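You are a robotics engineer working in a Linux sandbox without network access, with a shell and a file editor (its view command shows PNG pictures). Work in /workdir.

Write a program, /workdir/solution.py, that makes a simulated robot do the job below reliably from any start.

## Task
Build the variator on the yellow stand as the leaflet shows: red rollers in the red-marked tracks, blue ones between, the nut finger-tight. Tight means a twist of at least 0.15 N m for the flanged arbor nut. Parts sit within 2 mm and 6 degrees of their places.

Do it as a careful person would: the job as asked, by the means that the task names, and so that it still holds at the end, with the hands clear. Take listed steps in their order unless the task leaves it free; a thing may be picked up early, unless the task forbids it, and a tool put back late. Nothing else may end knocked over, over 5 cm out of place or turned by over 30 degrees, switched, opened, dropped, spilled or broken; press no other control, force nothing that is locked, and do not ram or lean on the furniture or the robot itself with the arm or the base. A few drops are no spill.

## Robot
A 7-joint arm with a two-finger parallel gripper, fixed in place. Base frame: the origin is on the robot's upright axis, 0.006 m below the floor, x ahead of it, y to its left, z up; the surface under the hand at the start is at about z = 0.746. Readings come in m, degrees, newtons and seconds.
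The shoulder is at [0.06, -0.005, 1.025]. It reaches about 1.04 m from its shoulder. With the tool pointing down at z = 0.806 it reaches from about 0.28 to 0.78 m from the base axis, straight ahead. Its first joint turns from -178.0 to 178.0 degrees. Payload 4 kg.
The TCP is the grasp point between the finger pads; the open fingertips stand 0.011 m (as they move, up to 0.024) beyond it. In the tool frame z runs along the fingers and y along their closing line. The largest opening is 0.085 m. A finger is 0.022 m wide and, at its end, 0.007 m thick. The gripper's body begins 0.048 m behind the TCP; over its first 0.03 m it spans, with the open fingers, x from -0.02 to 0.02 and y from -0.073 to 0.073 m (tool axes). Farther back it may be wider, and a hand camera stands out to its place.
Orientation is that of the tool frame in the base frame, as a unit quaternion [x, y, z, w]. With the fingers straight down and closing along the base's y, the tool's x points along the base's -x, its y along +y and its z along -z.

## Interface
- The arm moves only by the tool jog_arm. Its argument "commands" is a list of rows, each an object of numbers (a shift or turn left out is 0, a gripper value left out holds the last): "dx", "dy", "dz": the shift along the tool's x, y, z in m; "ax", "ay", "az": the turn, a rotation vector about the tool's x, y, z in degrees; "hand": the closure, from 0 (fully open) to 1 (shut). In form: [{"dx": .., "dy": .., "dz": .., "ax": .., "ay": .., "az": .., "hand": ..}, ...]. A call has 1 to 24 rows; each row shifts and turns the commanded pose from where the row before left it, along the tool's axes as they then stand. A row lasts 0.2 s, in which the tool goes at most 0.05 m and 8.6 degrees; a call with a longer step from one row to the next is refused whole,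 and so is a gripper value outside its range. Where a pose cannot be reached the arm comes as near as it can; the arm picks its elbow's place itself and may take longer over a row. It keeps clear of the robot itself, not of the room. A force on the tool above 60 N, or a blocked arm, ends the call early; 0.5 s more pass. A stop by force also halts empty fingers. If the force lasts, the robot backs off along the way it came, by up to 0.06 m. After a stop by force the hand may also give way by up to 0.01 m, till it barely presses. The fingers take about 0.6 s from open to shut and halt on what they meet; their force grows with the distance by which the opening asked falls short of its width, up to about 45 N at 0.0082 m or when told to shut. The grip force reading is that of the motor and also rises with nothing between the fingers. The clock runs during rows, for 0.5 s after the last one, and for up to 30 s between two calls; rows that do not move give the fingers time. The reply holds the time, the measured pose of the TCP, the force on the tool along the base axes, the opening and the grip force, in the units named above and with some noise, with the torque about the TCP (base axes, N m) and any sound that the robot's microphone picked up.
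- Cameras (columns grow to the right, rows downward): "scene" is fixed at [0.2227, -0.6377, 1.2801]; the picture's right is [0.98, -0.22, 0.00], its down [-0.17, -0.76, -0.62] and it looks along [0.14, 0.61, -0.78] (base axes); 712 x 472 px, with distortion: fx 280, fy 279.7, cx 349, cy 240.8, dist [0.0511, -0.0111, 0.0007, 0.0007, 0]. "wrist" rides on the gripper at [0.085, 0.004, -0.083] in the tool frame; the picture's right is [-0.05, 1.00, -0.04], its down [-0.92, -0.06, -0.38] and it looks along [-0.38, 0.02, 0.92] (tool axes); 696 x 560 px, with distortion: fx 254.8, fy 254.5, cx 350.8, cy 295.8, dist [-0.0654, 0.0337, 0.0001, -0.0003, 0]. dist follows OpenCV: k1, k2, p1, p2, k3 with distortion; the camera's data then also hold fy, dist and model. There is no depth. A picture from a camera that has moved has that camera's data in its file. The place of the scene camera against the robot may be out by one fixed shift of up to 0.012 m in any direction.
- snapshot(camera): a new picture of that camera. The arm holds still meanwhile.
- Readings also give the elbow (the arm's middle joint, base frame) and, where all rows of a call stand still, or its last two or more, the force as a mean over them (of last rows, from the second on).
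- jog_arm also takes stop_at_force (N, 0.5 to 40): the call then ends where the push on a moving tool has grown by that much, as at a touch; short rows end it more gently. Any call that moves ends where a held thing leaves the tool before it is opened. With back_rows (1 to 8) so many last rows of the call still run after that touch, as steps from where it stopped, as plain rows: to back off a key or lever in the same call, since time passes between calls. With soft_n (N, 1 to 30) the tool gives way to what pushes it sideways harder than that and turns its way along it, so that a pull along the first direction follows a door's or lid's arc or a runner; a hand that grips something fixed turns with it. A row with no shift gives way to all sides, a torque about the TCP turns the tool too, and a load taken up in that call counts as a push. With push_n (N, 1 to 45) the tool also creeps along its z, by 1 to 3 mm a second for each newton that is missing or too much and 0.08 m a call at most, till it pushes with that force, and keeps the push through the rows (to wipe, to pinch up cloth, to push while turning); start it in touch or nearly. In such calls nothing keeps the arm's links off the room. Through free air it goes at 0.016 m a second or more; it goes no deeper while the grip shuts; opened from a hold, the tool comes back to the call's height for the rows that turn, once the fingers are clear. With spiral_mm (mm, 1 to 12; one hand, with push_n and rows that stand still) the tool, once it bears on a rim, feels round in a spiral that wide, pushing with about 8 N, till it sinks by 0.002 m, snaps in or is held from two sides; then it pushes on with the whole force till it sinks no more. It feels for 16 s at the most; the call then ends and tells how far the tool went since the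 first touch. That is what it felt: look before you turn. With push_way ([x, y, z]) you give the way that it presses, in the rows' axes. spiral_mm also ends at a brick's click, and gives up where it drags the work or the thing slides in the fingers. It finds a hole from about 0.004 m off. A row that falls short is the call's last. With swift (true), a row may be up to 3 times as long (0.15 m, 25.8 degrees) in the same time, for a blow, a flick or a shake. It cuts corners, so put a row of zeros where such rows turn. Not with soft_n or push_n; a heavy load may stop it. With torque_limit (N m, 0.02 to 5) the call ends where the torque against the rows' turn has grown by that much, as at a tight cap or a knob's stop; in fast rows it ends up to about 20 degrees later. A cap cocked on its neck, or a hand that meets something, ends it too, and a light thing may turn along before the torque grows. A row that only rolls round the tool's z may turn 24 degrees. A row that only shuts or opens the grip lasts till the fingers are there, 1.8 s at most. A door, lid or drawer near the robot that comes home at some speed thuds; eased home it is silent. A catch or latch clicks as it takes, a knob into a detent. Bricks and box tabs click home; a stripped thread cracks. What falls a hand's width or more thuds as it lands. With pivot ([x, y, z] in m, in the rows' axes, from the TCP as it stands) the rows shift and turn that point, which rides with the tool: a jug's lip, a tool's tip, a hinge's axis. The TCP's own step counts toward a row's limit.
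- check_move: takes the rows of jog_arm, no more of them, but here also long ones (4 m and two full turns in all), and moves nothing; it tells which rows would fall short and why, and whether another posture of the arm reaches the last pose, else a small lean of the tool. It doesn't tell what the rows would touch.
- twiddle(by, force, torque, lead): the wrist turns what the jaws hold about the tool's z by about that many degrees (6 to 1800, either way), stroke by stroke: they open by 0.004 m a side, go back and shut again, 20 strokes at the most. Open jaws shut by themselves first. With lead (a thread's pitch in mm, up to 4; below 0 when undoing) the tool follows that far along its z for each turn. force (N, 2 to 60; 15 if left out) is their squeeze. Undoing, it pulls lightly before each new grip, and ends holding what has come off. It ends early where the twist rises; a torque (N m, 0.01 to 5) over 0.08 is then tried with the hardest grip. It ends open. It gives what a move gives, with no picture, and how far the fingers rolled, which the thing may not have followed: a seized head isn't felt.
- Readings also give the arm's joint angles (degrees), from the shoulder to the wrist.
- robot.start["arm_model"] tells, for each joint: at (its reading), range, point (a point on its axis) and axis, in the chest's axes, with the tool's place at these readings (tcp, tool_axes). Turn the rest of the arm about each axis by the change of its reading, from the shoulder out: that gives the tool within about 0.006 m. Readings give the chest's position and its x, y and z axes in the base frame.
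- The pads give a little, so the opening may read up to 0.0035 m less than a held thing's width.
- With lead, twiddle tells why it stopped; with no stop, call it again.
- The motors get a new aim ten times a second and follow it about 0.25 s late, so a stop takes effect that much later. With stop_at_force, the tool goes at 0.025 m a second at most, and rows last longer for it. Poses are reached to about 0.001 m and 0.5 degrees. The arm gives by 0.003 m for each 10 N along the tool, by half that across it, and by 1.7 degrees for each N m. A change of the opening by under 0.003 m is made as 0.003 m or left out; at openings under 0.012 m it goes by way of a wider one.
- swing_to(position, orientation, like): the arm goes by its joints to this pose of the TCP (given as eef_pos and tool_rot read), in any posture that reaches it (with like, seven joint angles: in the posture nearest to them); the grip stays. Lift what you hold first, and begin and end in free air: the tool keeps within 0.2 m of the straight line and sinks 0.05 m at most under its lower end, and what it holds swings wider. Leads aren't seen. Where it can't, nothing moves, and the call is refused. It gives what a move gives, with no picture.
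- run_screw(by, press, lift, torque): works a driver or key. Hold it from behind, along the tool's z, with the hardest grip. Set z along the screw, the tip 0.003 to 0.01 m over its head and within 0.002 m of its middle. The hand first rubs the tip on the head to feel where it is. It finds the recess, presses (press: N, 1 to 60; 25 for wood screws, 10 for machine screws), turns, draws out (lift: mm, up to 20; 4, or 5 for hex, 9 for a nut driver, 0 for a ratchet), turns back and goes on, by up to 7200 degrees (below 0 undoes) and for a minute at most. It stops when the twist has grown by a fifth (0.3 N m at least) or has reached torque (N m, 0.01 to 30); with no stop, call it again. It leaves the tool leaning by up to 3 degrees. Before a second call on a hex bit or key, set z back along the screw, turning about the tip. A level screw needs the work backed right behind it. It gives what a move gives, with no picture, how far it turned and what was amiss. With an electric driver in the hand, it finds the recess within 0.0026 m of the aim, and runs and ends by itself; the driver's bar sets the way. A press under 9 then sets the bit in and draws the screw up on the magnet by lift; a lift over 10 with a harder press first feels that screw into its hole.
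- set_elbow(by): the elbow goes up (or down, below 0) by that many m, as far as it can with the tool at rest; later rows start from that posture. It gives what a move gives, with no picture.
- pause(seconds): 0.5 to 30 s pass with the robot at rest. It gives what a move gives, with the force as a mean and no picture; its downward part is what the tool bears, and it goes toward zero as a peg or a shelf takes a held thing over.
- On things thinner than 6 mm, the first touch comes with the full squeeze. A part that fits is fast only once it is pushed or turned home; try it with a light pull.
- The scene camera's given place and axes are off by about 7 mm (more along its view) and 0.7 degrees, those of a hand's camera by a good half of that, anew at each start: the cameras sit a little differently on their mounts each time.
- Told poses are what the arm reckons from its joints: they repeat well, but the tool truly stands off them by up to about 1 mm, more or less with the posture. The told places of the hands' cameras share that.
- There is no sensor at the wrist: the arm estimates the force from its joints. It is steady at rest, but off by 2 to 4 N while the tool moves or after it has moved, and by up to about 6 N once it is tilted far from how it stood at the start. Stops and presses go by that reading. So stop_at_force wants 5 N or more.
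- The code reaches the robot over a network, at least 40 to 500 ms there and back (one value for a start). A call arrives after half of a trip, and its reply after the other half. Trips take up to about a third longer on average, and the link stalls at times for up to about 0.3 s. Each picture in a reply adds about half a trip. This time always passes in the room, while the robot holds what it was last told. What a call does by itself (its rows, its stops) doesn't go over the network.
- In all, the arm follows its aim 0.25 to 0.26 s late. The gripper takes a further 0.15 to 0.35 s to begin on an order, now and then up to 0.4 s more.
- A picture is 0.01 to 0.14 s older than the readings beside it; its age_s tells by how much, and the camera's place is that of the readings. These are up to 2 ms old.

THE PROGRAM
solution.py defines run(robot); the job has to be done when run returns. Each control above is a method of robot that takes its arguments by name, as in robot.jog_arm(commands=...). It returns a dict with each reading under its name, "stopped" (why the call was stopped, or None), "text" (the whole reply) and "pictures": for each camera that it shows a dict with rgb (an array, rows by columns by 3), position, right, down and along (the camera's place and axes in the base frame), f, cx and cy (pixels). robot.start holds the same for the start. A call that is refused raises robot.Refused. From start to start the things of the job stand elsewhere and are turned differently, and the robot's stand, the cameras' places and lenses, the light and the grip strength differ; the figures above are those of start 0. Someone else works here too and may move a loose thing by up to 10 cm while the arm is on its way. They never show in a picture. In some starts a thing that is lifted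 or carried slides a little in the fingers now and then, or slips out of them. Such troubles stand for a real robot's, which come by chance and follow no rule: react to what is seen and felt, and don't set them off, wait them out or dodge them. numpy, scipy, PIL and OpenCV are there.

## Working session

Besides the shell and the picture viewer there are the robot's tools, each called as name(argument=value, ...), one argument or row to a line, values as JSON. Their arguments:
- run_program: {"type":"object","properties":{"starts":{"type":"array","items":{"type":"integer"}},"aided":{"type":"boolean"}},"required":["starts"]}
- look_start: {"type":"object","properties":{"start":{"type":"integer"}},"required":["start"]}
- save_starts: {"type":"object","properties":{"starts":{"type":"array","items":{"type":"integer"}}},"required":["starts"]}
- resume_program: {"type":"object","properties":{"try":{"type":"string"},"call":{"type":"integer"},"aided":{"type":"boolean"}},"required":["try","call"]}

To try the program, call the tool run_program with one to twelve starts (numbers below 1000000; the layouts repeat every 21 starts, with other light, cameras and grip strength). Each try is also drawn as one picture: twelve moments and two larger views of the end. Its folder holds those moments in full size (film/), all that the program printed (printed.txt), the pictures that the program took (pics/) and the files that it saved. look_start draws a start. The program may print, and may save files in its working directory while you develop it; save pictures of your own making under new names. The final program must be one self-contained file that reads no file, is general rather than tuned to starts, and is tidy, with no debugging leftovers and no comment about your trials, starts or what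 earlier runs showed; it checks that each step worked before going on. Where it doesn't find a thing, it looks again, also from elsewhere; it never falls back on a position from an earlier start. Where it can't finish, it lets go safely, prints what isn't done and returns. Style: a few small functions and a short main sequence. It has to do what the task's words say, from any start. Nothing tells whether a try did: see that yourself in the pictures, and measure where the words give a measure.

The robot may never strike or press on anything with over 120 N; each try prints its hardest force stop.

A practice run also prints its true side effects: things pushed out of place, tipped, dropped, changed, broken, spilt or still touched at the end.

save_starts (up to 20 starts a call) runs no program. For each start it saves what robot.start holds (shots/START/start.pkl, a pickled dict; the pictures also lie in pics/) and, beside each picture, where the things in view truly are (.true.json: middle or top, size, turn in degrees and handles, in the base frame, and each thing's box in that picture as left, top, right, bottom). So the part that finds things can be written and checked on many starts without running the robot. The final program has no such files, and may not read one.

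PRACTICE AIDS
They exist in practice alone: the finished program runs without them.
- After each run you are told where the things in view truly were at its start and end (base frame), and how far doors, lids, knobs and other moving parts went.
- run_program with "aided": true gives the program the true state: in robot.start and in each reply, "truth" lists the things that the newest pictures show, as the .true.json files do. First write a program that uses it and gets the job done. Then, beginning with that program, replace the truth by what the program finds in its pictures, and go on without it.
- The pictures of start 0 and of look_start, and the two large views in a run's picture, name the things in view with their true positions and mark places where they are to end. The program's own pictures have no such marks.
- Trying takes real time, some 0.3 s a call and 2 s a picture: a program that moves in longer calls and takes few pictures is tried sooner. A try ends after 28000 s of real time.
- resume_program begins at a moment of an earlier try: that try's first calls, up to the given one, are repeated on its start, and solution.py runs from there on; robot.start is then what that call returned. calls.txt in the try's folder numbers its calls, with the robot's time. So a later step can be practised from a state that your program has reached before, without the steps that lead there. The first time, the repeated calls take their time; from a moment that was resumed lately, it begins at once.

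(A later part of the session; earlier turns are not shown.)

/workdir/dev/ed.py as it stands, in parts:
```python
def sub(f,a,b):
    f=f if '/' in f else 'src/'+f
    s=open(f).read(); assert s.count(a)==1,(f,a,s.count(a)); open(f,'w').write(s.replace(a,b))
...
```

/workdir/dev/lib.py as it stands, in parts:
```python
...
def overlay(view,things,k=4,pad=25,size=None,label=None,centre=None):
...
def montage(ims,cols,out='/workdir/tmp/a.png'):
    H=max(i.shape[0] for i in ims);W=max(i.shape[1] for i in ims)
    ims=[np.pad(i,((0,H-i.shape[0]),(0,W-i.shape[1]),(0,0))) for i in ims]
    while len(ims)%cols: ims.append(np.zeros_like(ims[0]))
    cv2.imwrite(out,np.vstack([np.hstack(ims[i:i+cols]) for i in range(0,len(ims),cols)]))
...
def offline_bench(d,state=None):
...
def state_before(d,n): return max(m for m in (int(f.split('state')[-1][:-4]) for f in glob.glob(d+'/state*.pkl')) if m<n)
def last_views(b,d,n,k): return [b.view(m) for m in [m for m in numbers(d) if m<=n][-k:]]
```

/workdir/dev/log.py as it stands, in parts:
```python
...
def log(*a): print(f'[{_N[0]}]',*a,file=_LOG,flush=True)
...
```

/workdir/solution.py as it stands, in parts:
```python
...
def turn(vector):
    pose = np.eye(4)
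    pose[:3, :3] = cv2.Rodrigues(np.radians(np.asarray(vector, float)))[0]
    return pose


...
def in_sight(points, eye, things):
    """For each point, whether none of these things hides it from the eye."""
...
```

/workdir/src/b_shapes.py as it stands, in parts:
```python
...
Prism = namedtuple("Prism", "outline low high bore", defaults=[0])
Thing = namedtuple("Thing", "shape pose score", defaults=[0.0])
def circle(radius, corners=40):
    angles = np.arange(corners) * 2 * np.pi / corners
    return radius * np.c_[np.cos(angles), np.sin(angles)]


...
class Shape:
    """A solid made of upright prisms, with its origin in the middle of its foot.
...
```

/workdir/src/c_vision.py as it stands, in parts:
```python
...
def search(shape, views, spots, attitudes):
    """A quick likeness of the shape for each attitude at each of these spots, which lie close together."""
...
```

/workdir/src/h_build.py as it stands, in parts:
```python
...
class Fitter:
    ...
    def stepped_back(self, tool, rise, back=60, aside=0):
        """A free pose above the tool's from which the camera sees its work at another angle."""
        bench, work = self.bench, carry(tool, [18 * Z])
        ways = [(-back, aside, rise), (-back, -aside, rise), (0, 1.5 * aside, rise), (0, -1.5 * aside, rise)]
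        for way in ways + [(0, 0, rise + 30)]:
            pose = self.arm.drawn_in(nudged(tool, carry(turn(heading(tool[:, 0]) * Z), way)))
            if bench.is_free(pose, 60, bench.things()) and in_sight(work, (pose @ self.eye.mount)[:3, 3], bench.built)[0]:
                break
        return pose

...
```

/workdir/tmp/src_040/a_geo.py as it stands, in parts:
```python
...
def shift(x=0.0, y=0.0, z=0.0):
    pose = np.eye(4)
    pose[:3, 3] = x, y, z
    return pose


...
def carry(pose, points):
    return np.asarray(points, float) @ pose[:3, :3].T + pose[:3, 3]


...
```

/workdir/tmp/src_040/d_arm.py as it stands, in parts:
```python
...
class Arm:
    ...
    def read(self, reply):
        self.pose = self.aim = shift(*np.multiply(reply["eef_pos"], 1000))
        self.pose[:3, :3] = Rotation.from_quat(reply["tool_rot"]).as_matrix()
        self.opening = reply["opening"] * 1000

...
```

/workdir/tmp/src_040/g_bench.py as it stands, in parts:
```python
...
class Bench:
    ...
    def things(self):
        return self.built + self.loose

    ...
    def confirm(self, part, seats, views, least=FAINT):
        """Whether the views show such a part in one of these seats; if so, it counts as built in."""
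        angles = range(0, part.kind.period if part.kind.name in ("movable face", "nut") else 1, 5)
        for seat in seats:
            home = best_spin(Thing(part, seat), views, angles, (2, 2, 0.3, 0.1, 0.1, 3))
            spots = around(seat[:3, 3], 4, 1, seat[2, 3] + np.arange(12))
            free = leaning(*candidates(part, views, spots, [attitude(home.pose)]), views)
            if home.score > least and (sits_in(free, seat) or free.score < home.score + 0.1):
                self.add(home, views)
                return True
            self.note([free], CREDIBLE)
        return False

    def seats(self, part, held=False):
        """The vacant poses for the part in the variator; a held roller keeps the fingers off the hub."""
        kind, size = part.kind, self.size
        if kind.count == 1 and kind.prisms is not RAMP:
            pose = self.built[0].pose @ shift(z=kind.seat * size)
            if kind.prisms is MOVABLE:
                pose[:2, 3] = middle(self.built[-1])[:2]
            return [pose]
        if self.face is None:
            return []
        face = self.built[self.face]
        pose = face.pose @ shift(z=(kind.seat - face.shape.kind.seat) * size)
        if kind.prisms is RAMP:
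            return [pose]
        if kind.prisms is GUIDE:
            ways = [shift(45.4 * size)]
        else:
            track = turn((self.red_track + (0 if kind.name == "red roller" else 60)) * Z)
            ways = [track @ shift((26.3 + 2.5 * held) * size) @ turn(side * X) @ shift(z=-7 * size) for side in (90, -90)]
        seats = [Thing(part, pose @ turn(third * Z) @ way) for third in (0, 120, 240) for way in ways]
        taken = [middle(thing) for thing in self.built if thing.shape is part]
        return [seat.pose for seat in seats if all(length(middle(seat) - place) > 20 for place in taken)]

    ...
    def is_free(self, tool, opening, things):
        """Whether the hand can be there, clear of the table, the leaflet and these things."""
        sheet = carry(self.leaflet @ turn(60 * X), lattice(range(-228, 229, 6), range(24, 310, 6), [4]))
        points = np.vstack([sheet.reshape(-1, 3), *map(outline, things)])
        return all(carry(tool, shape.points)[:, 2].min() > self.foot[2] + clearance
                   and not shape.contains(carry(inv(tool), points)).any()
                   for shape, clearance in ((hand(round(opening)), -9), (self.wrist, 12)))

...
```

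View /workdir/runs/043_start20/film.png

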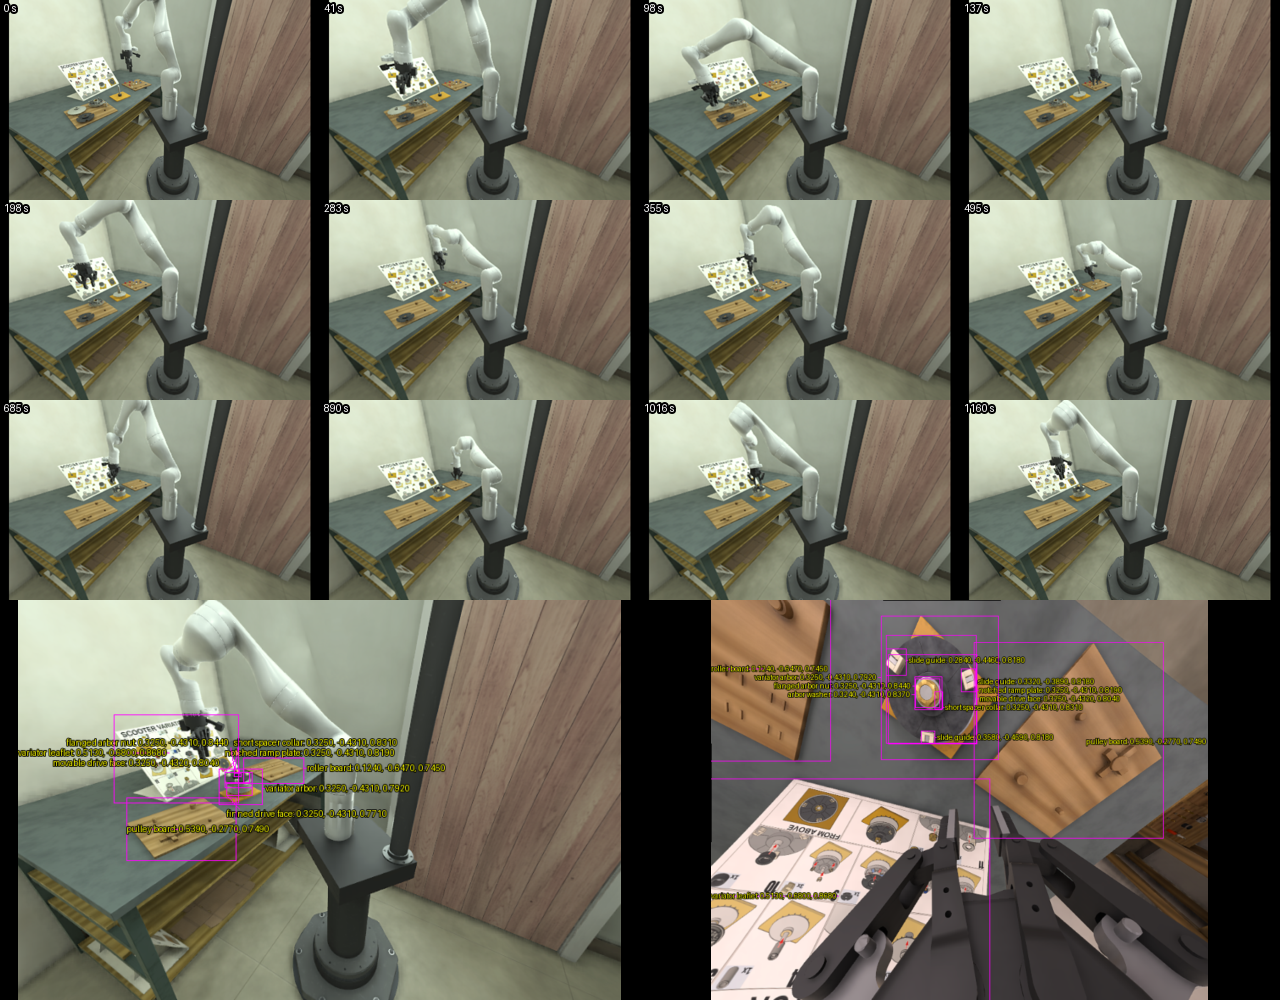

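```bash
cd /workdir && grep -E '^\[(47[89]|48[0-9]|49[0-9])\]' runs/043_start126/log.txt | cut -c1-170; grep -E '^\[(42[5-9]|43[0-9]|44[0-2])\]' runs/043_start134/log.txt | cut -c1-170; cat > tmp/t1.py <<'E'
exec(open('dev/lib.py').read())
ims=[]
for d,N,name in (('runs/043_start126',(481,490,495,498),'nut'),('runs/043_start134',(427,436,441,444),'collar')):
    b=offline_bench(d,state_before(d,N[0]))
    for n in N:
        v=last_views(b,d,n,1)[0]
        T=[t for t in v.blockers if t.shape is b.sh[name]]
        t=T[0] if T else Thing(b.sh[name],shift(*carry(v.tool,45*Z)))
        im=overlay(v,[t],size=440,pad=25,label=str(v.n)) if T else overlay(v,[t._replace(shape=Shape([Prism(circle(2),0,1)]))],size=440,pad=55,label=str(v.n))
        ims.append(im)
montage(ims,4)
E
python3 tmp/t1.py
```

```text
[479]     jog_arm 3  [ 200.3 -583.5  827.4] F [-0.6, -0.1, -1.2] M [0.26, 0.22, 0.09] w 25.1 0.0 q347 [2.4, 68.5, 23.7] t 729.6 
[480]     jog_arm 5 {'stop_at_force': 7} [ 200.5 -582.9  804.7] F [-1.4, 0.2, -0.2] M [0.16, 0.04, 0.02] w 25.1 0.0 q347 [2.4, 69.8, 23.7] t 731.1 
[481]  grasp nut 1.07 [ 200.8 -583.    15. ] r600 t0  | tilt -0 yaw 23 w 18.3 0s
[482]     jog_arm 1  [ 200.4 -583.1  800.6] F [-1.1, -1.0, 0.7] M [0.33, -0.01, 0.11] w 25.1 0.1 q347 [2.2, 70.0, 24.6] t 734.3 
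[483]     jog_arm 7 {'stop_at_force': 7} [ 200.1 -582.6  781.4] F [-0.1, -0.1, 0.6] M [0.17, 0.17, 0.17] w 25.1 0.0 q347 [1.3, 70.7, 24.1] t 736.2 
[484]     jog_arm 1  [ 200.1 -582.6  782.6] F [-0.5, -0.9, 0.6] M [0.26, 0.09, 0.15] w 18.3 31.7 q347 [1.2, 70.7, 24.5] t 737.4 
[485]     jog_arm 3  [ 200.2 -582.3  812.4] F [-1.5, -1.3, -1.6] M [0.35, 0.01, 0.05] w 18.3 32.0 q347 [1.3, 69.6, 24.5] t 738.5 
[486]     jog_arm 5  [ 200.8 -582.2  945.5] F [-0.7, -0.5, -0.7] M [0.3, -0.01, 0.02] w 18.3 32.1 q347 [1.9, 59.2, 24.5] t 740.1 
[487]     swing_to 0  [ 343.1 -307.8  945.9] F [0.7, -1.7, -0.9] M [0.3, 0.18, 0.08] w 18.3 32.2 q347 [3.1, 100.5, -23.4] t 743.2 
[489]     jog_arm 5  [ 360.2 -366.8  901.3] F [-1.0, -0.1, -0.3] M [0.14, 0.1, 0.01] w 18.3 32.0 q347 [1.9, 93.6, -20.4] t 745.1 
[490]  register [ 0.3  0.1 -0.1]
[490]  face [ 0.1 -0.  -0. ] [0.  0.  0.2] 0.77 spin 0.2
[490]  hold [-0.7  0.1  0.1] [ 0.  -1.5 -0.1] 1.24 
[491]     jog_arm 1  [ 361.8 -365.3  902.1] F [0.7, 0.5, -0.6] M [0.0, 0.3, 0.01] w 18.3 32.2 q347 [2.0, 95.1, -21.1] t 749.5 
[492]     jog_arm 9 {'stop_at_force': 7} [ 360.9 -365.1  888.2] F [-2.1, 2.2, -1.5] M [0.14, 0.24, 0.17] w 18.3 31.7 q347 [2.1, 96.1, -21.0] t 752.0 STOP
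[492]  insert [2.0]
[493]     jog_arm 1  [ 361.7 -366.   888.3] F [0.0, 0.5, -0.4] M [0.05, 0.27, 0.09] w 22.3 0.0 q347 [2.1, 96.0, -21.0] t 753.2 
[494]     jog_arm 3  [ 362.  -366.3  913.8] F [-1.7, -0.6, -0.1] M [0.34, -0.01, -0.17] w 22.3 0.0 q347 [2.3, 93.9, -21.0] t 754.3 
[496]     jog_arm 1  [ 361.9 -366.2  913.3] F [-1.6, -0.4, -0.2] M [0.3, 0.01, -0.17] w 22.3 0.1 q347 [2.3, 94.0, -21.0] t 755.2 
[497]     jog_arm 2  [ 381.6 -311.7  923.6] F [-0.4, -2.2, 0.0] M [0.41, 0.07, -0.15] w 22.3 0.0 q347 [2.1, 98.4, -27.9] t 756.3 
[499]     jog_arm 3  [ 297.9 -280.9  923.6] F [-0.3, 0.1, -2.3] M [0.23, 0.22, -0.1] w 22.3 0.0 q347 [3.3, 113.1, -21.9] t 757.6 
[425]     jog_arm 3  [  56.7 -672.5  820.6] F [-0.8, -0.5, -1.1] M [-0.09, -0.11, -0.01] w 31.9 0.0 q347 [1.6, 44.5, -1.2] t 793.0 
[426]     jog_arm 5 {'stop_at_force': 7} [  56.2 -672.9  798.5] F [0.3, -0.7, 0.8] M [0.15, 0.13, 0.05] w 31.9 0.1 q347 [1.7, 45.8, -1.2] t 794.8 
[427]  grasp collar 1.03 [  56.3 -672.9   15.2] r673 t0  | tilt -0 yaw -0 w 25.5 0s
[428]     jog_arm 1  [  56.1 -673.2  795.6] F [0.0, -2.3, 0.5] M [0.24, 0.02, -0.04] w 31.9 0.1 q347 [1.5, 46.0, 0.2] t 797.4 
[429]     jog_arm 7 {'stop_at_force': 7} [  56.5 -673.3  778.1] F [-0.2, -1.3, 2.1] M [-0.03, 0.07, -0.04] w 32.5 0.1 q347 [1.5, 46.7, 0.3] t 799.7 
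[430]     jog_arm 1  [  57.8 -673.3  778.9] F [1.0, -1.4, 2.6] M [0.06, 0.03, -0.08] w 25.2 19.1 q347 [1.4, 46.7, 0.3] t 801.1 
[431]     jog_arm 3  [  56.9 -672.8  807.5] F [-0.2, -1.7, -2.0] M [0.18, 0.03, 0.0] w 25.2 19.2 q347 [1.6, 45.6, 0.3] t 802.7 
[432]     jog_arm 5  [  56.1 -672.1  940. ] F [-0.9, -0.8, -1.7] M [0.03, -0.15, -0.04] w 25.2 18.8 q347 [2.4, 31.1, 0.3] t 804.6 
[433]     swing_to 0  [ 306.6 -444.   939.9] F [-0.3, -1.7, -0.4] M [0.15, -0.1, 0.08] w 25.2 18.9 q347 [1.2, 83.0, 0.0] t 808.0 
[435]     jog_arm 5  [ 336.  -497.8  900.1] F [-1.2, -1.6, -1.5] M [0.14, -0.1, 0.05] w 25.2 19.1 q347 [1.6, 72.0, 0.8] t 810.4 
[436]  register [-0.2 -0.  -0.5]
[436]  face [-1.   0.2 -0.1] [ 0.   0.  -0.4] 0.78 spin -5.1
[436]  hold [ 2.1 -0.   0.2] [-0.  -2.7 -0. ] 0.58 
[437]     jog_arm 1  [ 334.  -495.1  899.8] F [-1.0, -0.6, 0.0] M [0.02, -0.25, -0.02] w 25.2 19.6 q347 [1.3, 76.3, 1.2] t 815.6 
[438]     jog_arm 20 {'stop_at_force': 7} [ 334.1 -495.   863.1] F [-1.7, 0.7, 5.4] M [0.06, -0.09, 0.04] w 25.2 19.4 q347 [1.4, 79.0, 1.3] t 820.4 
[438]  insert [0.6]
[439]     jog_arm 1  [ 334.  -494.9  863.1] F [-1.6, -0.6, 0.3] M [0.01, -0.21, 0.03] w 29.1 0.1 q347 [1.4, 79.0, 1.4] t 822.3 
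[440]     jog_arm 3  [ 334.1 -495.1  884.9] F [-0.5, -1.3, -0.2] M [0.07, -0.18, -0.02] w 29.7 0.0 q347 [1.6, 77.5, 1.3] t 823.7 
[442]     jog_arm 1  [ 333.9 -494.7  897.3] F [-1.1, -3.0, -1.2] M [0.32, -0.18, -0.03] w 29.7 0.1 q347 [1.6, 76.6, 1.3] t 825.3 
```

View /workdir/tmp/a.png

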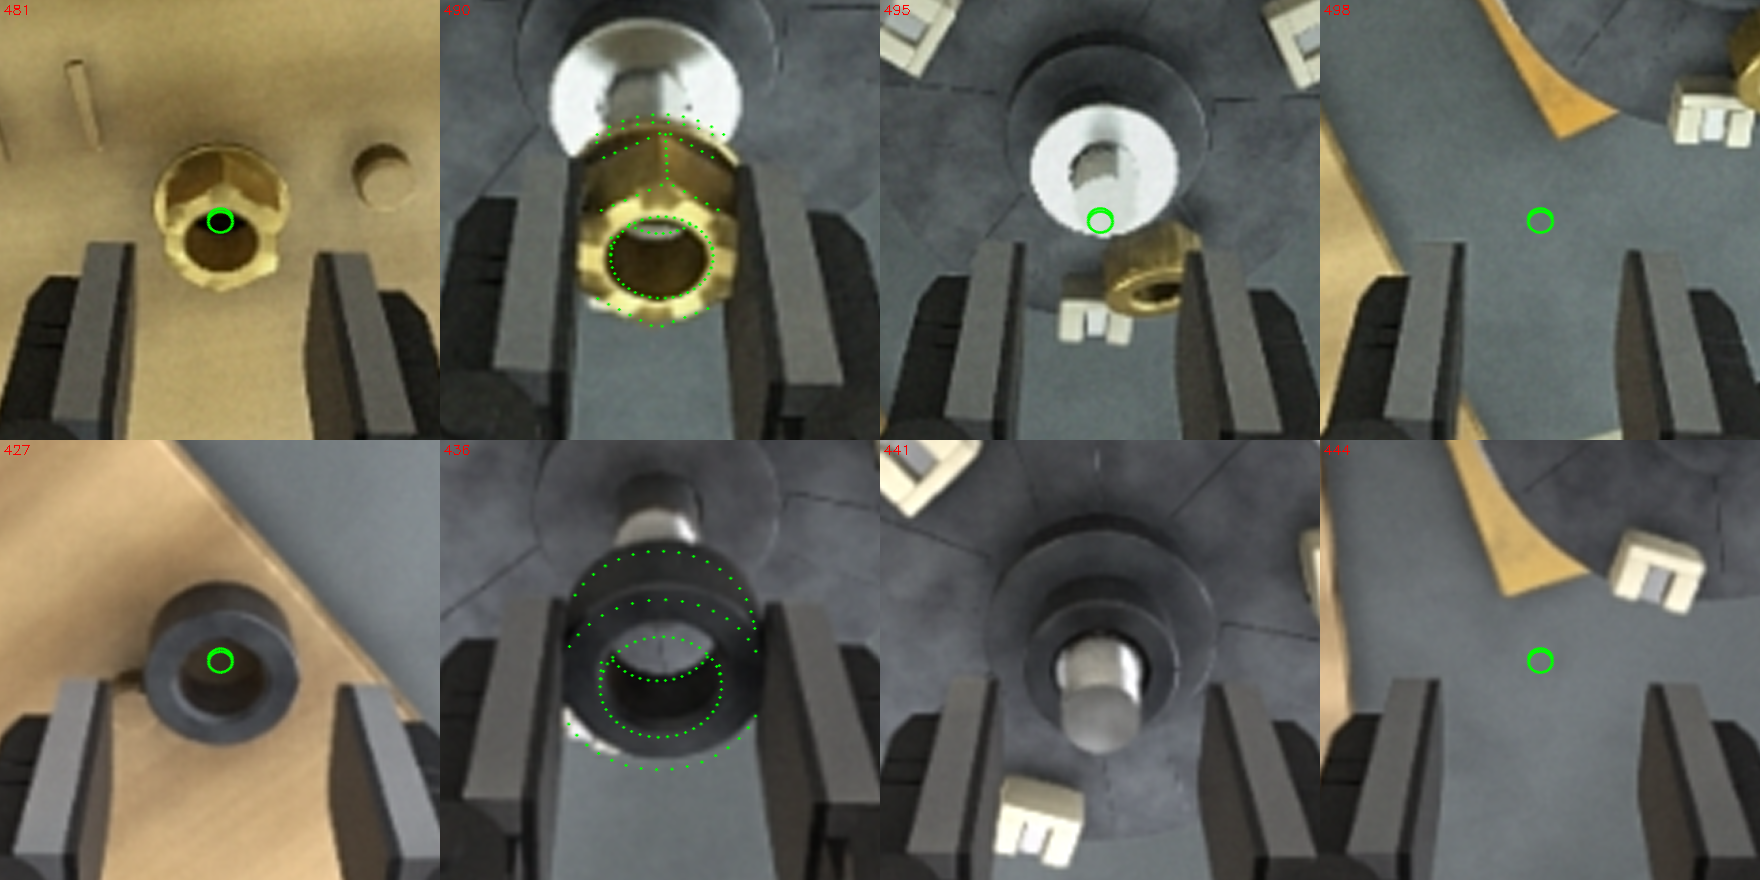

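```bash
cd /workdir && python3 - <<'E'
import glob,re,numpy as np,collections
rows=[]
for f in sorted(glob.glob('runs/0[2-4][0-9]_start*/log.txt')):
    if f<'runs/026': continue
    part=''; L=open(f).read().split('\n')
    for i,l in enumerate(L):
        if 'ATTEMPT' in l: part=l.split('ATTEMPT')[1].strip()
        if 'FREE' in l and 'onfirm' in l.lower() and not any('SEEK' in x for x in L[max(0,i-45):i] ): print(f[5:-8],part,l[:150])
        if ' hold ' in l: hold=l.split('hold')[1][:42]
        m=re.search(r'insert \[([^\]]+)\]',l)
        if m and part=='nut':
            F=re.search(r'jog_arm (\d+) .* F (\[[^\]]*\])',L[i-1]); c=[x for x in L[i:i+14] if 'onfirm' in x.lower()]
            if F: rows.append((float(m[1].split(',')[-1]),f[5:-8],len(m[1].split(',')),F[2],'STOP' in L[i-1],hold,c[0].split(']',1)[1][:40] if c else ''))
for r in sorted(rows): print(*r)
E
```

```text
027_start67 blue roller [279]  confirm [ 0.5 -0.  -0. ] 0.54 truth[ 0.8 -0.7  1.1] t3 FREE 0.47 [-1.6  6.   1.4] lean[-2.1 -2.6] yaw-5.1
027_start69 red roller [170]  confirm [ 0.3  0.8 -0.1] 0.00 0.00 0.00 0.00 0.59 truth[ 0.2 -0.7  0.5] t14 FREE 0.32 [6.4 1.1 0.2] lean[1.5 1.2] yaw3.3
027_start69 blue roller [341]  confirm [0.2 0.6 0. ] 0.54 truth[-0.7 -0.4  0.7] t8 FREE 0.43 [ 1.2  2.7 -0.3] lean[ 0.6 -2.1] yaw-4.1
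027_start69 blue roller [369]  confirm [-0.6  0.3 -0.1] 0.60 truth[ 1.2 -0.5  0.4] t15 FREE 0.64 [-1.1  3.9  0.6] lean[-11.2  -0.3] yaw6.1
033_start96 slide guide [372]  NOT CONFIRMED [-1.6  0.4  0.4] -0.01 0.05 0.84 truth[ 1.5 -0.5  3.8] t7 FREE 1.04 [ 0.  -0.2  2.9] lean[-6.4  1.2] yaw0.6
033_start98 collar [450]  confirm [0.1 0.  0.1] 0.89 truth[-0.4 -0.8  0.7] t0 FREE 0.53 [ 0.1 -0.2  9.8] lean[-2.  -4.3] yaw4.1
039_start119 blue roller [309]  confirm [0.5 0.3 0.2] 0.55 truth[ 1.2 -0.5  0.8] t17 FREE 0.64 [-0.6  2.1  1.1] lean[-2.7 -0.6] yaw7.8
039_start151 blue roller [376]  confirm [-0.4 -0.3  0.1] 0.74 truth[ 0.9 -1.3  1.5] t0 FREE 0.36 [ 1.2  6.4 -1.1] lean[1.5 9.1] yaw-0.9
039_start151 slide guide [451]  NOT CONFIRMED [ 1.7 -0.4  0.3] -0.01 0.06 0.71 truth[-1.5 -0.9  3.1] t7 FREE 1.02 [-0.6  1.1  3.5] lean[ 9.9 -0.7] yaw1.1
040_start123 collar [449]  confirm [ 0.8  0.1 -0. ] 0.61 truth[-0.6 -1.1 -0.5] t0 FREE 0.58 [-0.6  0.4  8.6] lean[3.6 7.6] yaw4.2
040_start132 slide guide [454]  NOT CONFIRMED [-1.3 -0.   0.3] 0.17 -0.13 0.49 truth[0.8 0.1 3.8] t7 FREE 0.90 [-0.4 -0.1  3.7] lean[-6.8  1.1] yaw0.7
041_start132 slide guide [484]  NOT CONFIRMED [-0.6  0.7  0.4] 0.13 -0.12 0.54 truth[ 0.9 -0.5  3.7] t8 FREE 0.93 [-0.3 -0.8  3.6] lean[-6.8  0.4] yaw0.4
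043_start126 nut [500]  NOT CONFIRMED [ 0.4  0.8 -0.1] 0.17  FREE 0.22 [ 0.4  6.2 -3.1] lean[16.4  0.2] yaw8.5
043_start134 collar [446]  NOT CONFIRMED [ 0.5 -0.3  0.1] 0.70  FREE 0.80 [ 0.9 -1.1  3.3] lean[-5.  -5.7] yaw3.6
-1.6 039_start124 1 [1.3, 0.9, 3.7] False  [-1.3  0.1  0.1] [ 0.1  0.5 -0.3] 1.00    confirm [ 0.1  0.3 -0.8] 1.04  
-1.4 041_start132 1 [0.8, 0.9, 4.6] False  [-0.9 -0.   0.1] [ 0.  -2.2  0.1] 1.05    confirm [-0.2  0.1 -1.2] 0.99  
-1.3 043_start129 1 [-1.5, 0.2, 4.2] False  [-0.1  0.1 -0.1] [ 0.1 -2.  -0.1] 0.72    confirm [-0.1  0.5 -0.9] 1.10  
-1.2 035_start103 1 [0.3, 0.0, 1.9] True  [-0.4  0.1  0.1] [ 0.1 -1.5  0.2] 0.94    confirm [ 0.3  0.2 -0.7] 1.12  
-1.1 038_start108 4 [-1.0, 1.2, 2.6] False  [-0.8 -0.2  0.1] [-0.1 -2.7 -0.2] 0.52    confirm [ 0.1  0.1 -0.7] 0.96  
-0.9 039_start151 1 [-1.1, 0.7, -0.6] True  [-0.7 -0.   0.1] [-0.  -1.8 -0. ] 0.69    confirm [-0.2  0.5 -0.7] 1.04  
-0.8 038_start105 1 [0.2, 1.7, 1.7] True  [-0.6  0.   0.2] [0.  0.2 0.2] 1.14    confirm [ 0.2  0.  -0.6] 1.12  
-0.7 037_start111 1 [0.8, 0.7, 2.9] False  [-0.6  0.1  0.1] [ 0.1 -1.7 -0.3] 1.05    confirm [ 0.2  0.1 -0.8] 1.05  
-0.7 037_start112 1 [-2.0, 2.6, 3.5] False  [-0.4 -0.   0.1] [-0.  -2.5 -0. ] 0.49 tr   confirm [ 0.2  0.3 -0.4] 0.97 truth[-0
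-0.5 027_start69 1 [1.1, -0.7, 1.5] True  [-0.3 -0.1  0.1] [-0.  -0.9 -0.1] 0.72 tr   confirm [-0.3 -0.3 -0.4] 1.11 truth[-0
-0.3 033_start100 6 [1.8, 1.3, 3.1] False  [-0.4 -0.   0.1] [-0.  -2.1 -0.2] 0.72    confirm [-0.3 -0.2  0. ] 0.97  
-0.2 043_start126 1 [-0.6, -1.8, 0.3] True  [-0.4  0.   0.1] [ 0.  -1.1 -0. ] 1.28    confirm [ 0.   0.5 -0.5] 1.11  
-0.1 036_start115 1 [-1.5, 0.1, 3.8] False  [-0.9 -0.  -0.3] [-0.4 -3.6  0.6] 0.57    confirm [-0.2  0.   0.1] 1.04  
-0.1 037_start106 1 [-0.1, 0.6, -3.4] True  [-0.7  0.1  0. ] [ 0.  -1.8  0.1] 0.79 tr   confirm [-0.1  0.1  0.2] 1.01 truth[ 0
-0.0 040_start133 1 [-0.9, 1.4, -4.1] True  [-0.3  0.   0.1] [-0.  -2.2 -0. ] 0.79    confirm [-0.1 -0.2 -0. ] 1.14  
0.1 037_start114 1 [0.0, 1.3, -1.2] True  [-1.   0.   0.1] [ 0.  -0.5  0.1] 1.13    confirm [-0.4  0.4  0.1] 1.01  
0.3 036_start110 2 [0.2, 0.9, 2.1] True  [-0.7 -0.   0.1] [-0.1 -1.8 -0.1] 0.42 tr   confirm [-0.2  0.1  0.7] 1.02 truth[-0
0.5 043_start135 2 [-0.8, -0.6, -1.8] True  [-0.6  0.1  0.1] [ 0.1 -0.3  0. ] 1.17    confirm [-0.2  0.3  0.5] 1.05  
0.6 035_start102 1 [-1.1, 0.0, 5.5] False  [0.4 0.1 0.2] [ 0.  -1.5  0.2] 1.20    confirm [-0.1 -0.1  0.7] 1.05  
0.6 039_start119 1 [-0.4, -0.6, -1.0] True  [-0.7  0.1  0.1] [ 0.1 -1.2  0.1] 0.83    confirm [0.2 0.5 0.7] 1.17  
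0.6 040_start123 1 [-3.1, 3.7, 5.5] False  [-0.6  0.  -0. ] [ 0.  -0.8  0.1] 1.19 tr   confirm [-0.4  0.2  0.8] 1.05 truth[ 0
0.6 040_start131 1 [0.5, -0.5, 5.1] False  [-0.6 -0.1  0.1] [-0.1 -3.5  0.1] 0.74    confirm [ 0.2 -0.1  0.6] 1.11  
0.8 039_start122 1 [0.0, 0.3, -0.1] True  [-0.8  0.   0.1] [-0.1 -1.6  0.2] 1.14    confirm [-0.   0.4  0.7] 1.13  
0.8 043_start134 1 [0.3, 2.8, 4.2] False  [-0.8  0.   0. ] [ 0.  -1.6 -0.1] 0.78    confirm [0.1 0.4 0.8] 1.10  
1.0 027_start72 1 [1.2, -0.5, 0.5] True  [-0.4  0.   0.1] [ 0.1  0.8 -0.2] 1.14    confirm [-0.1 -0.3 -0.4] 1.12  
1.1 027_start70 1 [-1.2, -0.5, 5.8] False  [ 0.1 -0.   0.1] [ 0.  -1.5 -0.2] 0.64    confirm [ 0.   0.2 -0.1] 1.15  
1.2 034_start98 4 [1.7, -0.1, 0.3] True  [-0.9 -0.2  0. ] [-0.  -1.6  0. ] 0.71    confirm [0.1 0.2 0.9] 1.01  
1.2 035_start101 1 [0.8, 1.4, 1.5] True  [-0.6 -0.   0. ] [-0.1 -1.7  0.3] 0.87    confirm [-0.   0.6  0.7] 1.06  
1.2 035_start86 1 [-0.3, -0.3, 1.8] True  [-0.4  0.1  0.1] [ 0.1 -1.2 -0.1] 1.12    confirm [-0.2 -0.1  1.1] 1.08  
1.5 027_start67 1 [-0.4, 0.4, 0.0] True  [0.1 0.  0.1] [ 0.  -2.8 -0.3] 0.59    confirm [ 0.1 -0.1  0.2] 1.06  
1.5 027_start73 1 [2.2, 0.5, 2.1] True  [-0.4  0.1  0. ] [-0.  -1.7  0.1] 0.27    confirm [ 0.   0.  -0.4] 1.12  
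1.5 036_start113 1 [-1.1, -1.0, 5.4] False  [-0.4 -0.2  1. ] [-1.  14.9 -5.1] 0.31    confirm [-0.1  0.4  1.6] 1.04  
1.5 043_start20 1 [0.0, -0.2, -0.5] True  [-0.3  0.1  0. ] [-0.  -1.3  0.3] 1.26    confirm [-0.4  0.   0.5] 0.99  
1.7 040_start128 1 [-0.1, -1.8, -0.9] True  [-0.3  0.1  0.1] [ 0.1 -0.7 -0.2] 1.22    confirm [0.2 0.2 1.3] 1.20  
1.8 033_start99 1 [0.5, -0.8, 2.1] True  [-0.7  0.   0.1] [ 0.  -0.8 -0.1] 1.18    confirm [ 0.4 -0.1 -0.2] 1.12  
1.8 040_start132 1 [1.5, 1.5, 2.4] True  [-1.6  0.  -0. ] [-0. -3.  0.] 0.81    confirm [ 0.3  0.1 -1.1] 1.04  
1.9 033_start97 1 [0.3, 1.2, 0.9] True  [-0.5 -0.1 -0. ] [ 0.1 -1.8 -0.2] 1.16 tr   confirm [-0.   0.3 -0.1] 1.18 truth[-0
1.9 038_start118 1 [-1.4, 1.4, 6.0] False  [-0.5  0.   0.1] [ 0.1 -1.4 -0.1] 1.02    confirm [ 0.3  0.6 -0.2] 1.06  
2.0 039_start120 1 [-0.3, -0.7, 1.0] True  [-0.2 -0.1  0.1] [-0.   0.9 -0.1] 0.94    confirm [-0.5  0.5  0.4] 1.12  
2.0 043_start126 1 [-2.1, 2.2, -1.5] True  [-0.7  0.1  0.1] [ 0.  -1.5 -0.1] 1.24    NOT CONFIRMED [ 0.4  0.8 -0.1] 0.17  F
2.2 028_start68 1 [-0.5, 0.5, 1.7] True  [ 0.6 -0.3  0.1] [-0.1 -1.6 -0.2] 0.37 tr 
2.3 033_start96 1 [0.2, -1.5, 2.0] True  [ 0.2 -0.1  0.2] [ 0.  -0.9 -0. ] 1.19    confirm [ 0.1  0.5 -0.1] 1.13  
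2.3 033_start98 1 [0.8, -0.7, 0.3] True  [-0.7 -0.1  0.1] [-0.  -2.  -0.1] 0.88  
2.3 036_start116 1 [0.7, 1.6, 1.5] True  [-0.6 -0.1  0.1] [-0.  -1.1 -0.1] 1.17    confirm [-0.4  0.6 -1. ] 0.98  
2.3 036_start142 1 [-1.5, 1.4, 0.1] True  [-0.3  0.   0.2] [-0.1 -1.   0.2] 1.24    confirm [-0.3  0.  -0.1] 1.12  
2.3 037_start109 2 [-1.0, 5.1, -0.5] True  [-0.8 -0.1  0. ] [ 0.  -1.  -0.2] 1.01    confirm [ 0.1  0.5 -0.5] 1.15  
2.5 038_start117 1 [-1.4, 0.8, 0.1] True  [-0.6 -0.1  0. ] [-0.  -2.2 -0.1] 0.76    confirm [-0.2  0.3 -0. ] 1.05  
2.5 040_start127 7 [0.4, -0.3, 2.0] True  [ 1.1 -0.1  0.2] [-0.  -1.5  0.1] 1.21    confirm [-0.3 -0.1  0.1] 1.11  
```

```bash
cd /workdir && cat > tmp/e.py <<'E'
exec(open('dev/ed.py').read())
sub('src/g_bench.py','free.score < home.score + 0.1)','free.score < home.score + 0.15)')
sub('src/g_bench.py','''            ways = [track @ shift((26.3 + 2.5 * held) * size) @ turn(side * X) @ shift(z=-7 * size) for side in (90, -90)]
''','''            place = track @ shift((26.3 + 2.5 * held) * size)
            ways = [place @ turn(side * X) @ shift(z=-7 * size) for side in (90, -90)]
''')
sub('src/h_build.py','''            if bench.is_free(pose, 60, bench.things()) and in_sight(work, (pose @ self.eye.mount)[:3, 3], bench.built)[0]:
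''','''            camera = carry(pose, self.eye.mount[:3, 3])
            if bench.is_free(pose, 60, bench.things()) and in_sight(work, camera, bench.built).all():
''')
E
python3 tmp/e.py && python3 dev/mk.py final && cp -r src tmp/src_044 && cp solution.py tmp/final_044.py && awk 'length>120' solution.py; python3 -m pyflakes solution.py 2>&1 | head; grep -nE "open\(|pickle|truth|print\(" solution.py; wc -l solution.py
```

```text
python3.13: No module named pyflakes
1404:        print("The variator is built and its nut is tight.")
1406:        print(f"Stopped ({trouble}). Not done: {', '.join(steps)}.")
1406 solution.py
```

run_program(
  starts=[137,138,139,140,141],
  aided=false,
)

```text
start 137: the program ran to its end; ended at 1057 s after 522 calls; force stops 0; side effects: none; picture: runs/044_start137/film.png
truly, at the start (base frame, m): finned drive face middle [0.777, -0.102, 0.759], turned 57.0 degrees; brass shim middle [0.32, -0.427, 0.754], turned -139.0 degrees; long sliding boss middle [0.527, -0.161, 0.764], turned 24.0 degrees; movable drive face middle [0.624, -0.224, 0.764], turned 55.0 degrees; red weight roller middle [0.363, -0.584, 0.753], turned 54.0 degrees; blue weight roller middle [0.306, -0.54, 0.753], turned 68.0 degrees; red weight roller middle [0.402, -0.473, 0.753], turned 75.0 degrees; blue weight roller middle [0.422, -0.573, 0.753], turned 39.0 degrees; red weight roller middle [0.43, -0.528, 0.753], turned 93.0 degrees; blue weight roller middle [0.39, -0.612, 0.753], turned 139.0 degrees; notched ramp plate middle [0.613, -0.039, 0.761], turned 169.0 degrees; slide guide middle [0.363, -0.467, 0.751], turned 71.0 degrees; slide guide middle [0.369, -0.519, 0.751], turned 64.0 degrees; short spacer collar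 middle [0.279, -0.503, 0.75], turned 146.0 degrees; arbor washer middle [0.234, -0.531, 0.754], turned 49.0 degrees; flanged arbor nut middle [0.309, -0.596, 0.751], turned -101.0 degrees
truly, at the end (base frame, m): finned drive face middle [0.544, -0.387, 0.772], turned 23.0 degrees; movable drive face middle [0.545, -0.387, 0.807], turned -7.0 degrees; notched ramp plate middle [0.545, -0.387, 0.822], turned 113.0 degrees; slide guide middle [0.528, -0.347, 0.821], turned 113.0 degrees; slide guide middle [0.589, -0.393, 0.821], turned -7.0 degrees; slide guide middle [0.518, -0.423, 0.821], turned -127.0 degrees; short spacer collar middle [0.545, -0.387, 0.834], turned 166.0 degrees; arbor washer middle [0.545, -0.388, 0.841], turned 71.0 degrees; flanged arbor nut middle [0.545, -0.387, 0.849], turned -157.0 degrees; variator arbor middle [0.545, -0.387, 0.795], turned -119.0 degrees; variator leaflet middle [0.765, -0.498, 0.868], turned -121.0 degrees; pulley board middle [0.621, -0.13, 0.75], turned -133.0 degrees; roller board middle [0.338, -0.54, 0.746], turned -130.0 degrees
The variator is built and its nut is tight.

start 138: the program ran to its end; ended at 1155 s after 547 calls; force stops 0; side effects: none; picture: runs/044_start138/film.png
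truly, at the start (base frame, m): finned drive face middle [0.738, -0.315, 0.764], turned 116.0 degrees; brass shim middle [0.251, -0.525, 0.759], turned -140.0 degrees; long sliding boss middle [0.554, -0.347, 0.769], turned 47.0 degrees; movable drive face middle [0.633, -0.402, 0.769], turned -64.0 degrees; red weight roller middle [0.353, -0.673, 0.758], turned 143.0 degrees; blue weight roller middle [0.184, -0.663, 0.758], turned 84.0 degrees; red weight roller middle [0.191, -0.618, 0.758], turned 113.0 degrees; blue weight roller middle [0.316, -0.681, 0.758], turned -120.0 degrees; red weight roller middle [0.269, -0.564, 0.758], turned -77.0 degrees; blue weight roller middle [0.234, -0.671, 0.758], turned 119.0 degrees; notched ramp plate middle [0.645, -0.214, 0.765], turned 87.0 degrees; slide guide middle [0.33, -0.588, 0.756], turned 62.0 degrees; slide guide middle [0.267, -0.657, 0.756], turned 23.0 degrees; slide guide middle [0.304, -0.729, 0.756], turned 150.0 degrees; short spacer collar middle [0.167, -0.572, 0.755], turned -159.0 degrees; arbor washer middle [0.145, -0.614, 0.759], turned 45.0 degrees
truly, at the end (base frame, m): finned drive face middle [0.452, -0.548, 0.778], turned 87.0 degrees; movable drive face middle [0.452, -0.547, 0.813], turned -22.0 degrees; notched ramp plate middle [0.452, -0.548, 0.828], turned 98.0 degrees; slide guide middle [0.445, -0.503, 0.827], turned 98.0 degrees; slide guide middle [0.416, -0.575, 0.827], turned -142.0 degrees; slide guide middle [0.494, -0.565, 0.827], turned -22.0 degrees; short spacer collar middle [0.452, -0.547, 0.841], turned -136.0 degrees; arbor washer middle [0.452, -0.547, 0.848], turned 70.0 degrees; flanged arbor nut middle [0.452, -0.548, 0.855], turned -71.0 degrees; variator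 arbor middle [0.452, -0.548, 0.8], turned -140.0 degrees; pulley board middle [0.642, -0.306, 0.755], turned -140.0 degrees; variator leaflet middle [0.579, -0.781, 0.873], turned -130.0 degrees; roller board middle [0.249, -0.641, 0.751], turned -140.0 degrees
The variator is built and its nut is tight.

start 139: the program ran to its end; ended at 1026 s after 534 calls; force stops 0; side effects: none; picture: runs/044_start139/film.png
truly, at the start (base frame, m): finned drive face middle [0.694, -0.225, 0.762], turned 75.0 degrees; brass shim middle [0.236, -0.536, 0.758], turned 55.0 degrees; long sliding boss middle [0.504, -0.221, 0.767], turned -153.0 degrees; movable drive face middle [0.616, -0.324, 0.767], turned 41.0 degrees; red weight roller middle [0.335, -0.65, 0.757], turned -151.0 degrees; blue weight roller middle [0.307, -0.601, 0.757], turned -95.0 degrees; red weight roller middle [0.332, -0.689, 0.757], turned -20.0 degrees; blue weight roller middle [0.279, -0.623, 0.757], turned 46.0 degrees; red weight roller middle [0.277, -0.733, 0.757], turned 57.0 degrees; blue weight roller middle [0.273, -0.675, 0.757], turned 30.0 degrees; notched ramp plate middle [0.591, -0.15, 0.764], turned 24.0 degrees; slide guide middle [0.179, -0.507, 0.747], turned -137.0 degrees; slide guide middle [0.277, -0.507, 0.747], turned 2.0 degrees; slide guide middle [0.398, -0.609, 0.747], turned 35.0 degrees; short spacer collar middle [0.23, -0.626, 0.755], turned -112.0 degrees; arbor washer middle [0.148, -0.628, 0.758], turned 63.0 degrees
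truly, at the end (base frame, m): finned drive face middle [0.455, -0.493, 0.775], turned 45.0 degrees; movable drive face middle [0.455, -0.493, 0.808], turned -22.0 degrees; notched ramp plate middle [0.455, -0.493, 0.822], turned -22.0 degrees; slide guide middle [0.494, -0.509, 0.822], turned -22.0 degrees; slide guide middle [0.421, -0.519, 0.822], turned -141.0 degrees; slide guide middle [0.449, -0.451, 0.822], turned 98.0 degrees; short spacer collar middle [0.455, -0.493, 0.834], turned -86.0 degrees; arbor washer middle [0.455, -0.493, 0.84], turned 92.0 degrees; flanged arbor nut middle [0.455, -0.493, 0.847], turned 95.0 degrees; variator arbor middle [0.455, -0.493, 0.797], turned -139.0 degrees; pulley board middle [0.605, -0.235, 0.754], turned -128.0 degrees; variator leaflet middle [0.669, -0.599, 0.873], turned -129.0 degrees; roller board middle [0.246, -0.643, 0.751], turned -134.0 degrees
The variator is built and its nut is tight.

start 140: the program ran to its end; ended at 1384 s after 551 calls; force stops 0; side effects: none; picture: runs/044_start140/film.png
truly, at the start (base frame, m): finned drive face middle [0.675, -0.373, 0.752], turned 159.0 degrees; brass shim middle [0.121, -0.519, 0.75], turned 42.0 degrees; long sliding boss middle [0.463, -0.216, 0.759], turned -129.0 degrees; movable drive face middle [0.474, -0.369, 0.759], turned 82.0 degrees; red weight roller middle [0.243, -0.608, 0.749], turned 50.0 degrees; blue weight roller middle [0.154, -0.704, 0.749], turned 120.0 degrees; red weight roller middle [0.174, -0.653, 0.749], turned -70.0 degrees; blue weight roller middle [0.157, -0.587, 0.749], turned 89.0 degrees; red weight roller middle [0.194, -0.607, 0.749], turned 58.0 degrees; blue weight roller middle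 [0.233, -0.662, 0.749], turned -151.0 degrees; notched ramp plate middle [0.553, -0.209, 0.756], turned -120.0 degrees; slide guide middle [0.144, -0.621, 0.747], turned 178.0 degrees; slide guide middle [0.246, -0.57, 0.739], turned 0.0 degrees; slide guide middle [0.126, -0.48, 0.747], turned -28.0 degrees; short spacer collar middle [0.086, -0.631, 0.746], turned 152.0 degrees; arbor washer middle [0.031, -0.614, 0.75], turned -127.0 degrees
truly, at the end (base frame, m): finned drive face middle [0.373, -0.517, 0.767], turned 100.0 degrees; movable drive face middle [0.373, -0.518, 0.801], turned 99.0 degrees; notched ramp plate middle [0.373, -0.517, 0.815], turned -142.0 degrees; slide guide middle [0.367, -0.476, 0.815], turned 99.0 degrees; slide guide middle [0.339, -0.544, 0.815], turned -141.0 degrees; slide guide middle [0.413, -0.533, 0.815], turned -21.0 degrees; short spacer collar middle [0.373, -0.517, 0.827], turned 173.0 degrees; arbor washer middle [0.373, -0.517, 0.834], turned -101.0 degrees; flanged arbor nut middle [0.373, -0.517, 0.841], turned 113.0 degrees; variator arbor middle [0.373, -0.517, 0.789], turned -129.0 degrees; pulley board middle [0.517, -0.289, 0.746], turned -163.0 degrees; variator leaflet middle [0.529, -0.674, 0.865], turned -137.0 degrees; roller board middle [0.131, -0.628, 0.742], turned -133.0 degrees
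The variator is built and its nut is tight.

start 141: the program ran to its end; ended at 1212 s after 521 calls; force stops 0; side effects: none; picture: runs/044_start141/film.png
truly, at the start (base frame, m): finned drive face middle [0.603, 0.252, 0.766], turned -173.0 degrees; brass shim middle [0.396, -0.287, 0.762], turned -108.0 degrees; long sliding boss middle [0.361, 0.073, 0.771], turned 122.0 degrees; movable drive face middle [0.536, 0.099, 0.771], turned -5.0 degrees; red weight roller middle [0.524, -0.297, 0.761], turned 69.0 degrees; blue weight roller middle [0.571, -0.362, 0.761], turned 146.0 degrees; red weight roller middle [0.549, -0.404, 0.761], turned 154.0 degrees; blue weight roller middle [0.514, -0.346, 0.761], turned -177.0 degrees; red weight roller middle [0.425, -0.435, 0.761], turned -15.0 degrees; blue weight roller middle [0.483, -0.404, 0.761], turned 67.0 degrees; notched ramp plate middle [0.416, 0.229, 0.768], turned -90.0 degrees; slide guide middle [0.563, -0.33, 0.759], turned 166.0 degrees; slide guide middle [0.58, -0.457, 0.751], turned 102.0 degrees; slide guide middle [0.439, -0.245, 0.751], turned 157.0 degrees; short spacer collar middle [0.489, -0.465, 0.758], turned -6.0 degrees; arbor washer middle [0.366, -0.412, 0.762], turned -112.0 degrees
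truly, at the end (base frame, m): finned drive face middle [0.482, -0.087, 0.779], turned 148.0 degrees; movable drive face middle [0.481, -0.087, 0.812], turned -34.0 degrees; notched ramp plate middle [0.482, -0.087, 0.827], turned -154.0 degrees; slide guide middle [0.485, -0.045, 0.826], turned 86.0 degrees; slide guide middle [0.516, -0.111, 0.826], turned -34.0 degrees; slide guide middle [0.443, -0.105, 0.826], turned -154.0 degrees; short spacer collar middle [0.482, -0.087, 0.838], turned 28.0 degrees; arbor washer middle [0.482, -0.087, 0.845], turned -70.0 degrees; flanged arbor nut middle [0.482, -0.087, 0.852], turned 80.0 degrees; variator arbor middle [0.482, -0.087, 0.801], turned -152.0 degrees; pulley board middle [0.477, 0.167, 0.758], turned -94.0 degrees; roller board middle [0.46, -0.373, 0.754], turned -104.0 degrees; variator leaflet middle [0.784, -0.166, 0.877], turned -82.0 degrees
The variator is built and its nut is tight.
```

```bash
cd /workdir && ls runs/044_start137 && ls runs/044_start137/pics | head -4 && ls runs/044_start137/pics | wc -l && tail -22 runs/044_start137/calls.txt | cut -c1-200; cat runs/044_start137/pics/$(ls runs/044_start137/pics | grep json | tail -1)
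```

```text
calls.txt
film
film.png
pics
printed.txt
solution.py
000_scene.json
000_scene.png
000_wrist.json
000_wrist.png
278
501 768.4 s jog_arm
502 770.5 s swing_to
503 771.9 s jog_arm
504 775.4 s jog_arm
505 837.2 s twiddle
506 838.1 s jog_arm
507 838.8 s jog_arm
508 909.5 s twiddle
509 910.3 s jog_arm
510 911.3 s jog_arm
511 982.8 s twiddle
512 983.6 s jog_arm
513 984.3 s jog_arm
514 1051.0 s twiddle
515 1052.1 s jog_arm
516 1052.2 s snapshot
517 1053.0 s jog_arm
518 1054.0 s jog_arm
519 1054.1 s snapshot
520 1055.3 s jog_arm
521 1055.4 s snapshot
522 1056.8 s jog_arm
{"position": [0.5569, -0.3464, 0.9861], "right": [-0.2982, 0.9545, -0.0002], "down": [0.8444, 0.2639, 0.4662], "along": [0.4451, 0.139, -0.8847], "f": 238.7, "cx": 342.7, "cy": 279.3, "fy": 239.2, "dist": [-0.0585, 0.0129, -0.001, 0.0009, 0], "model": "radial", "age_s": 0.025}
```

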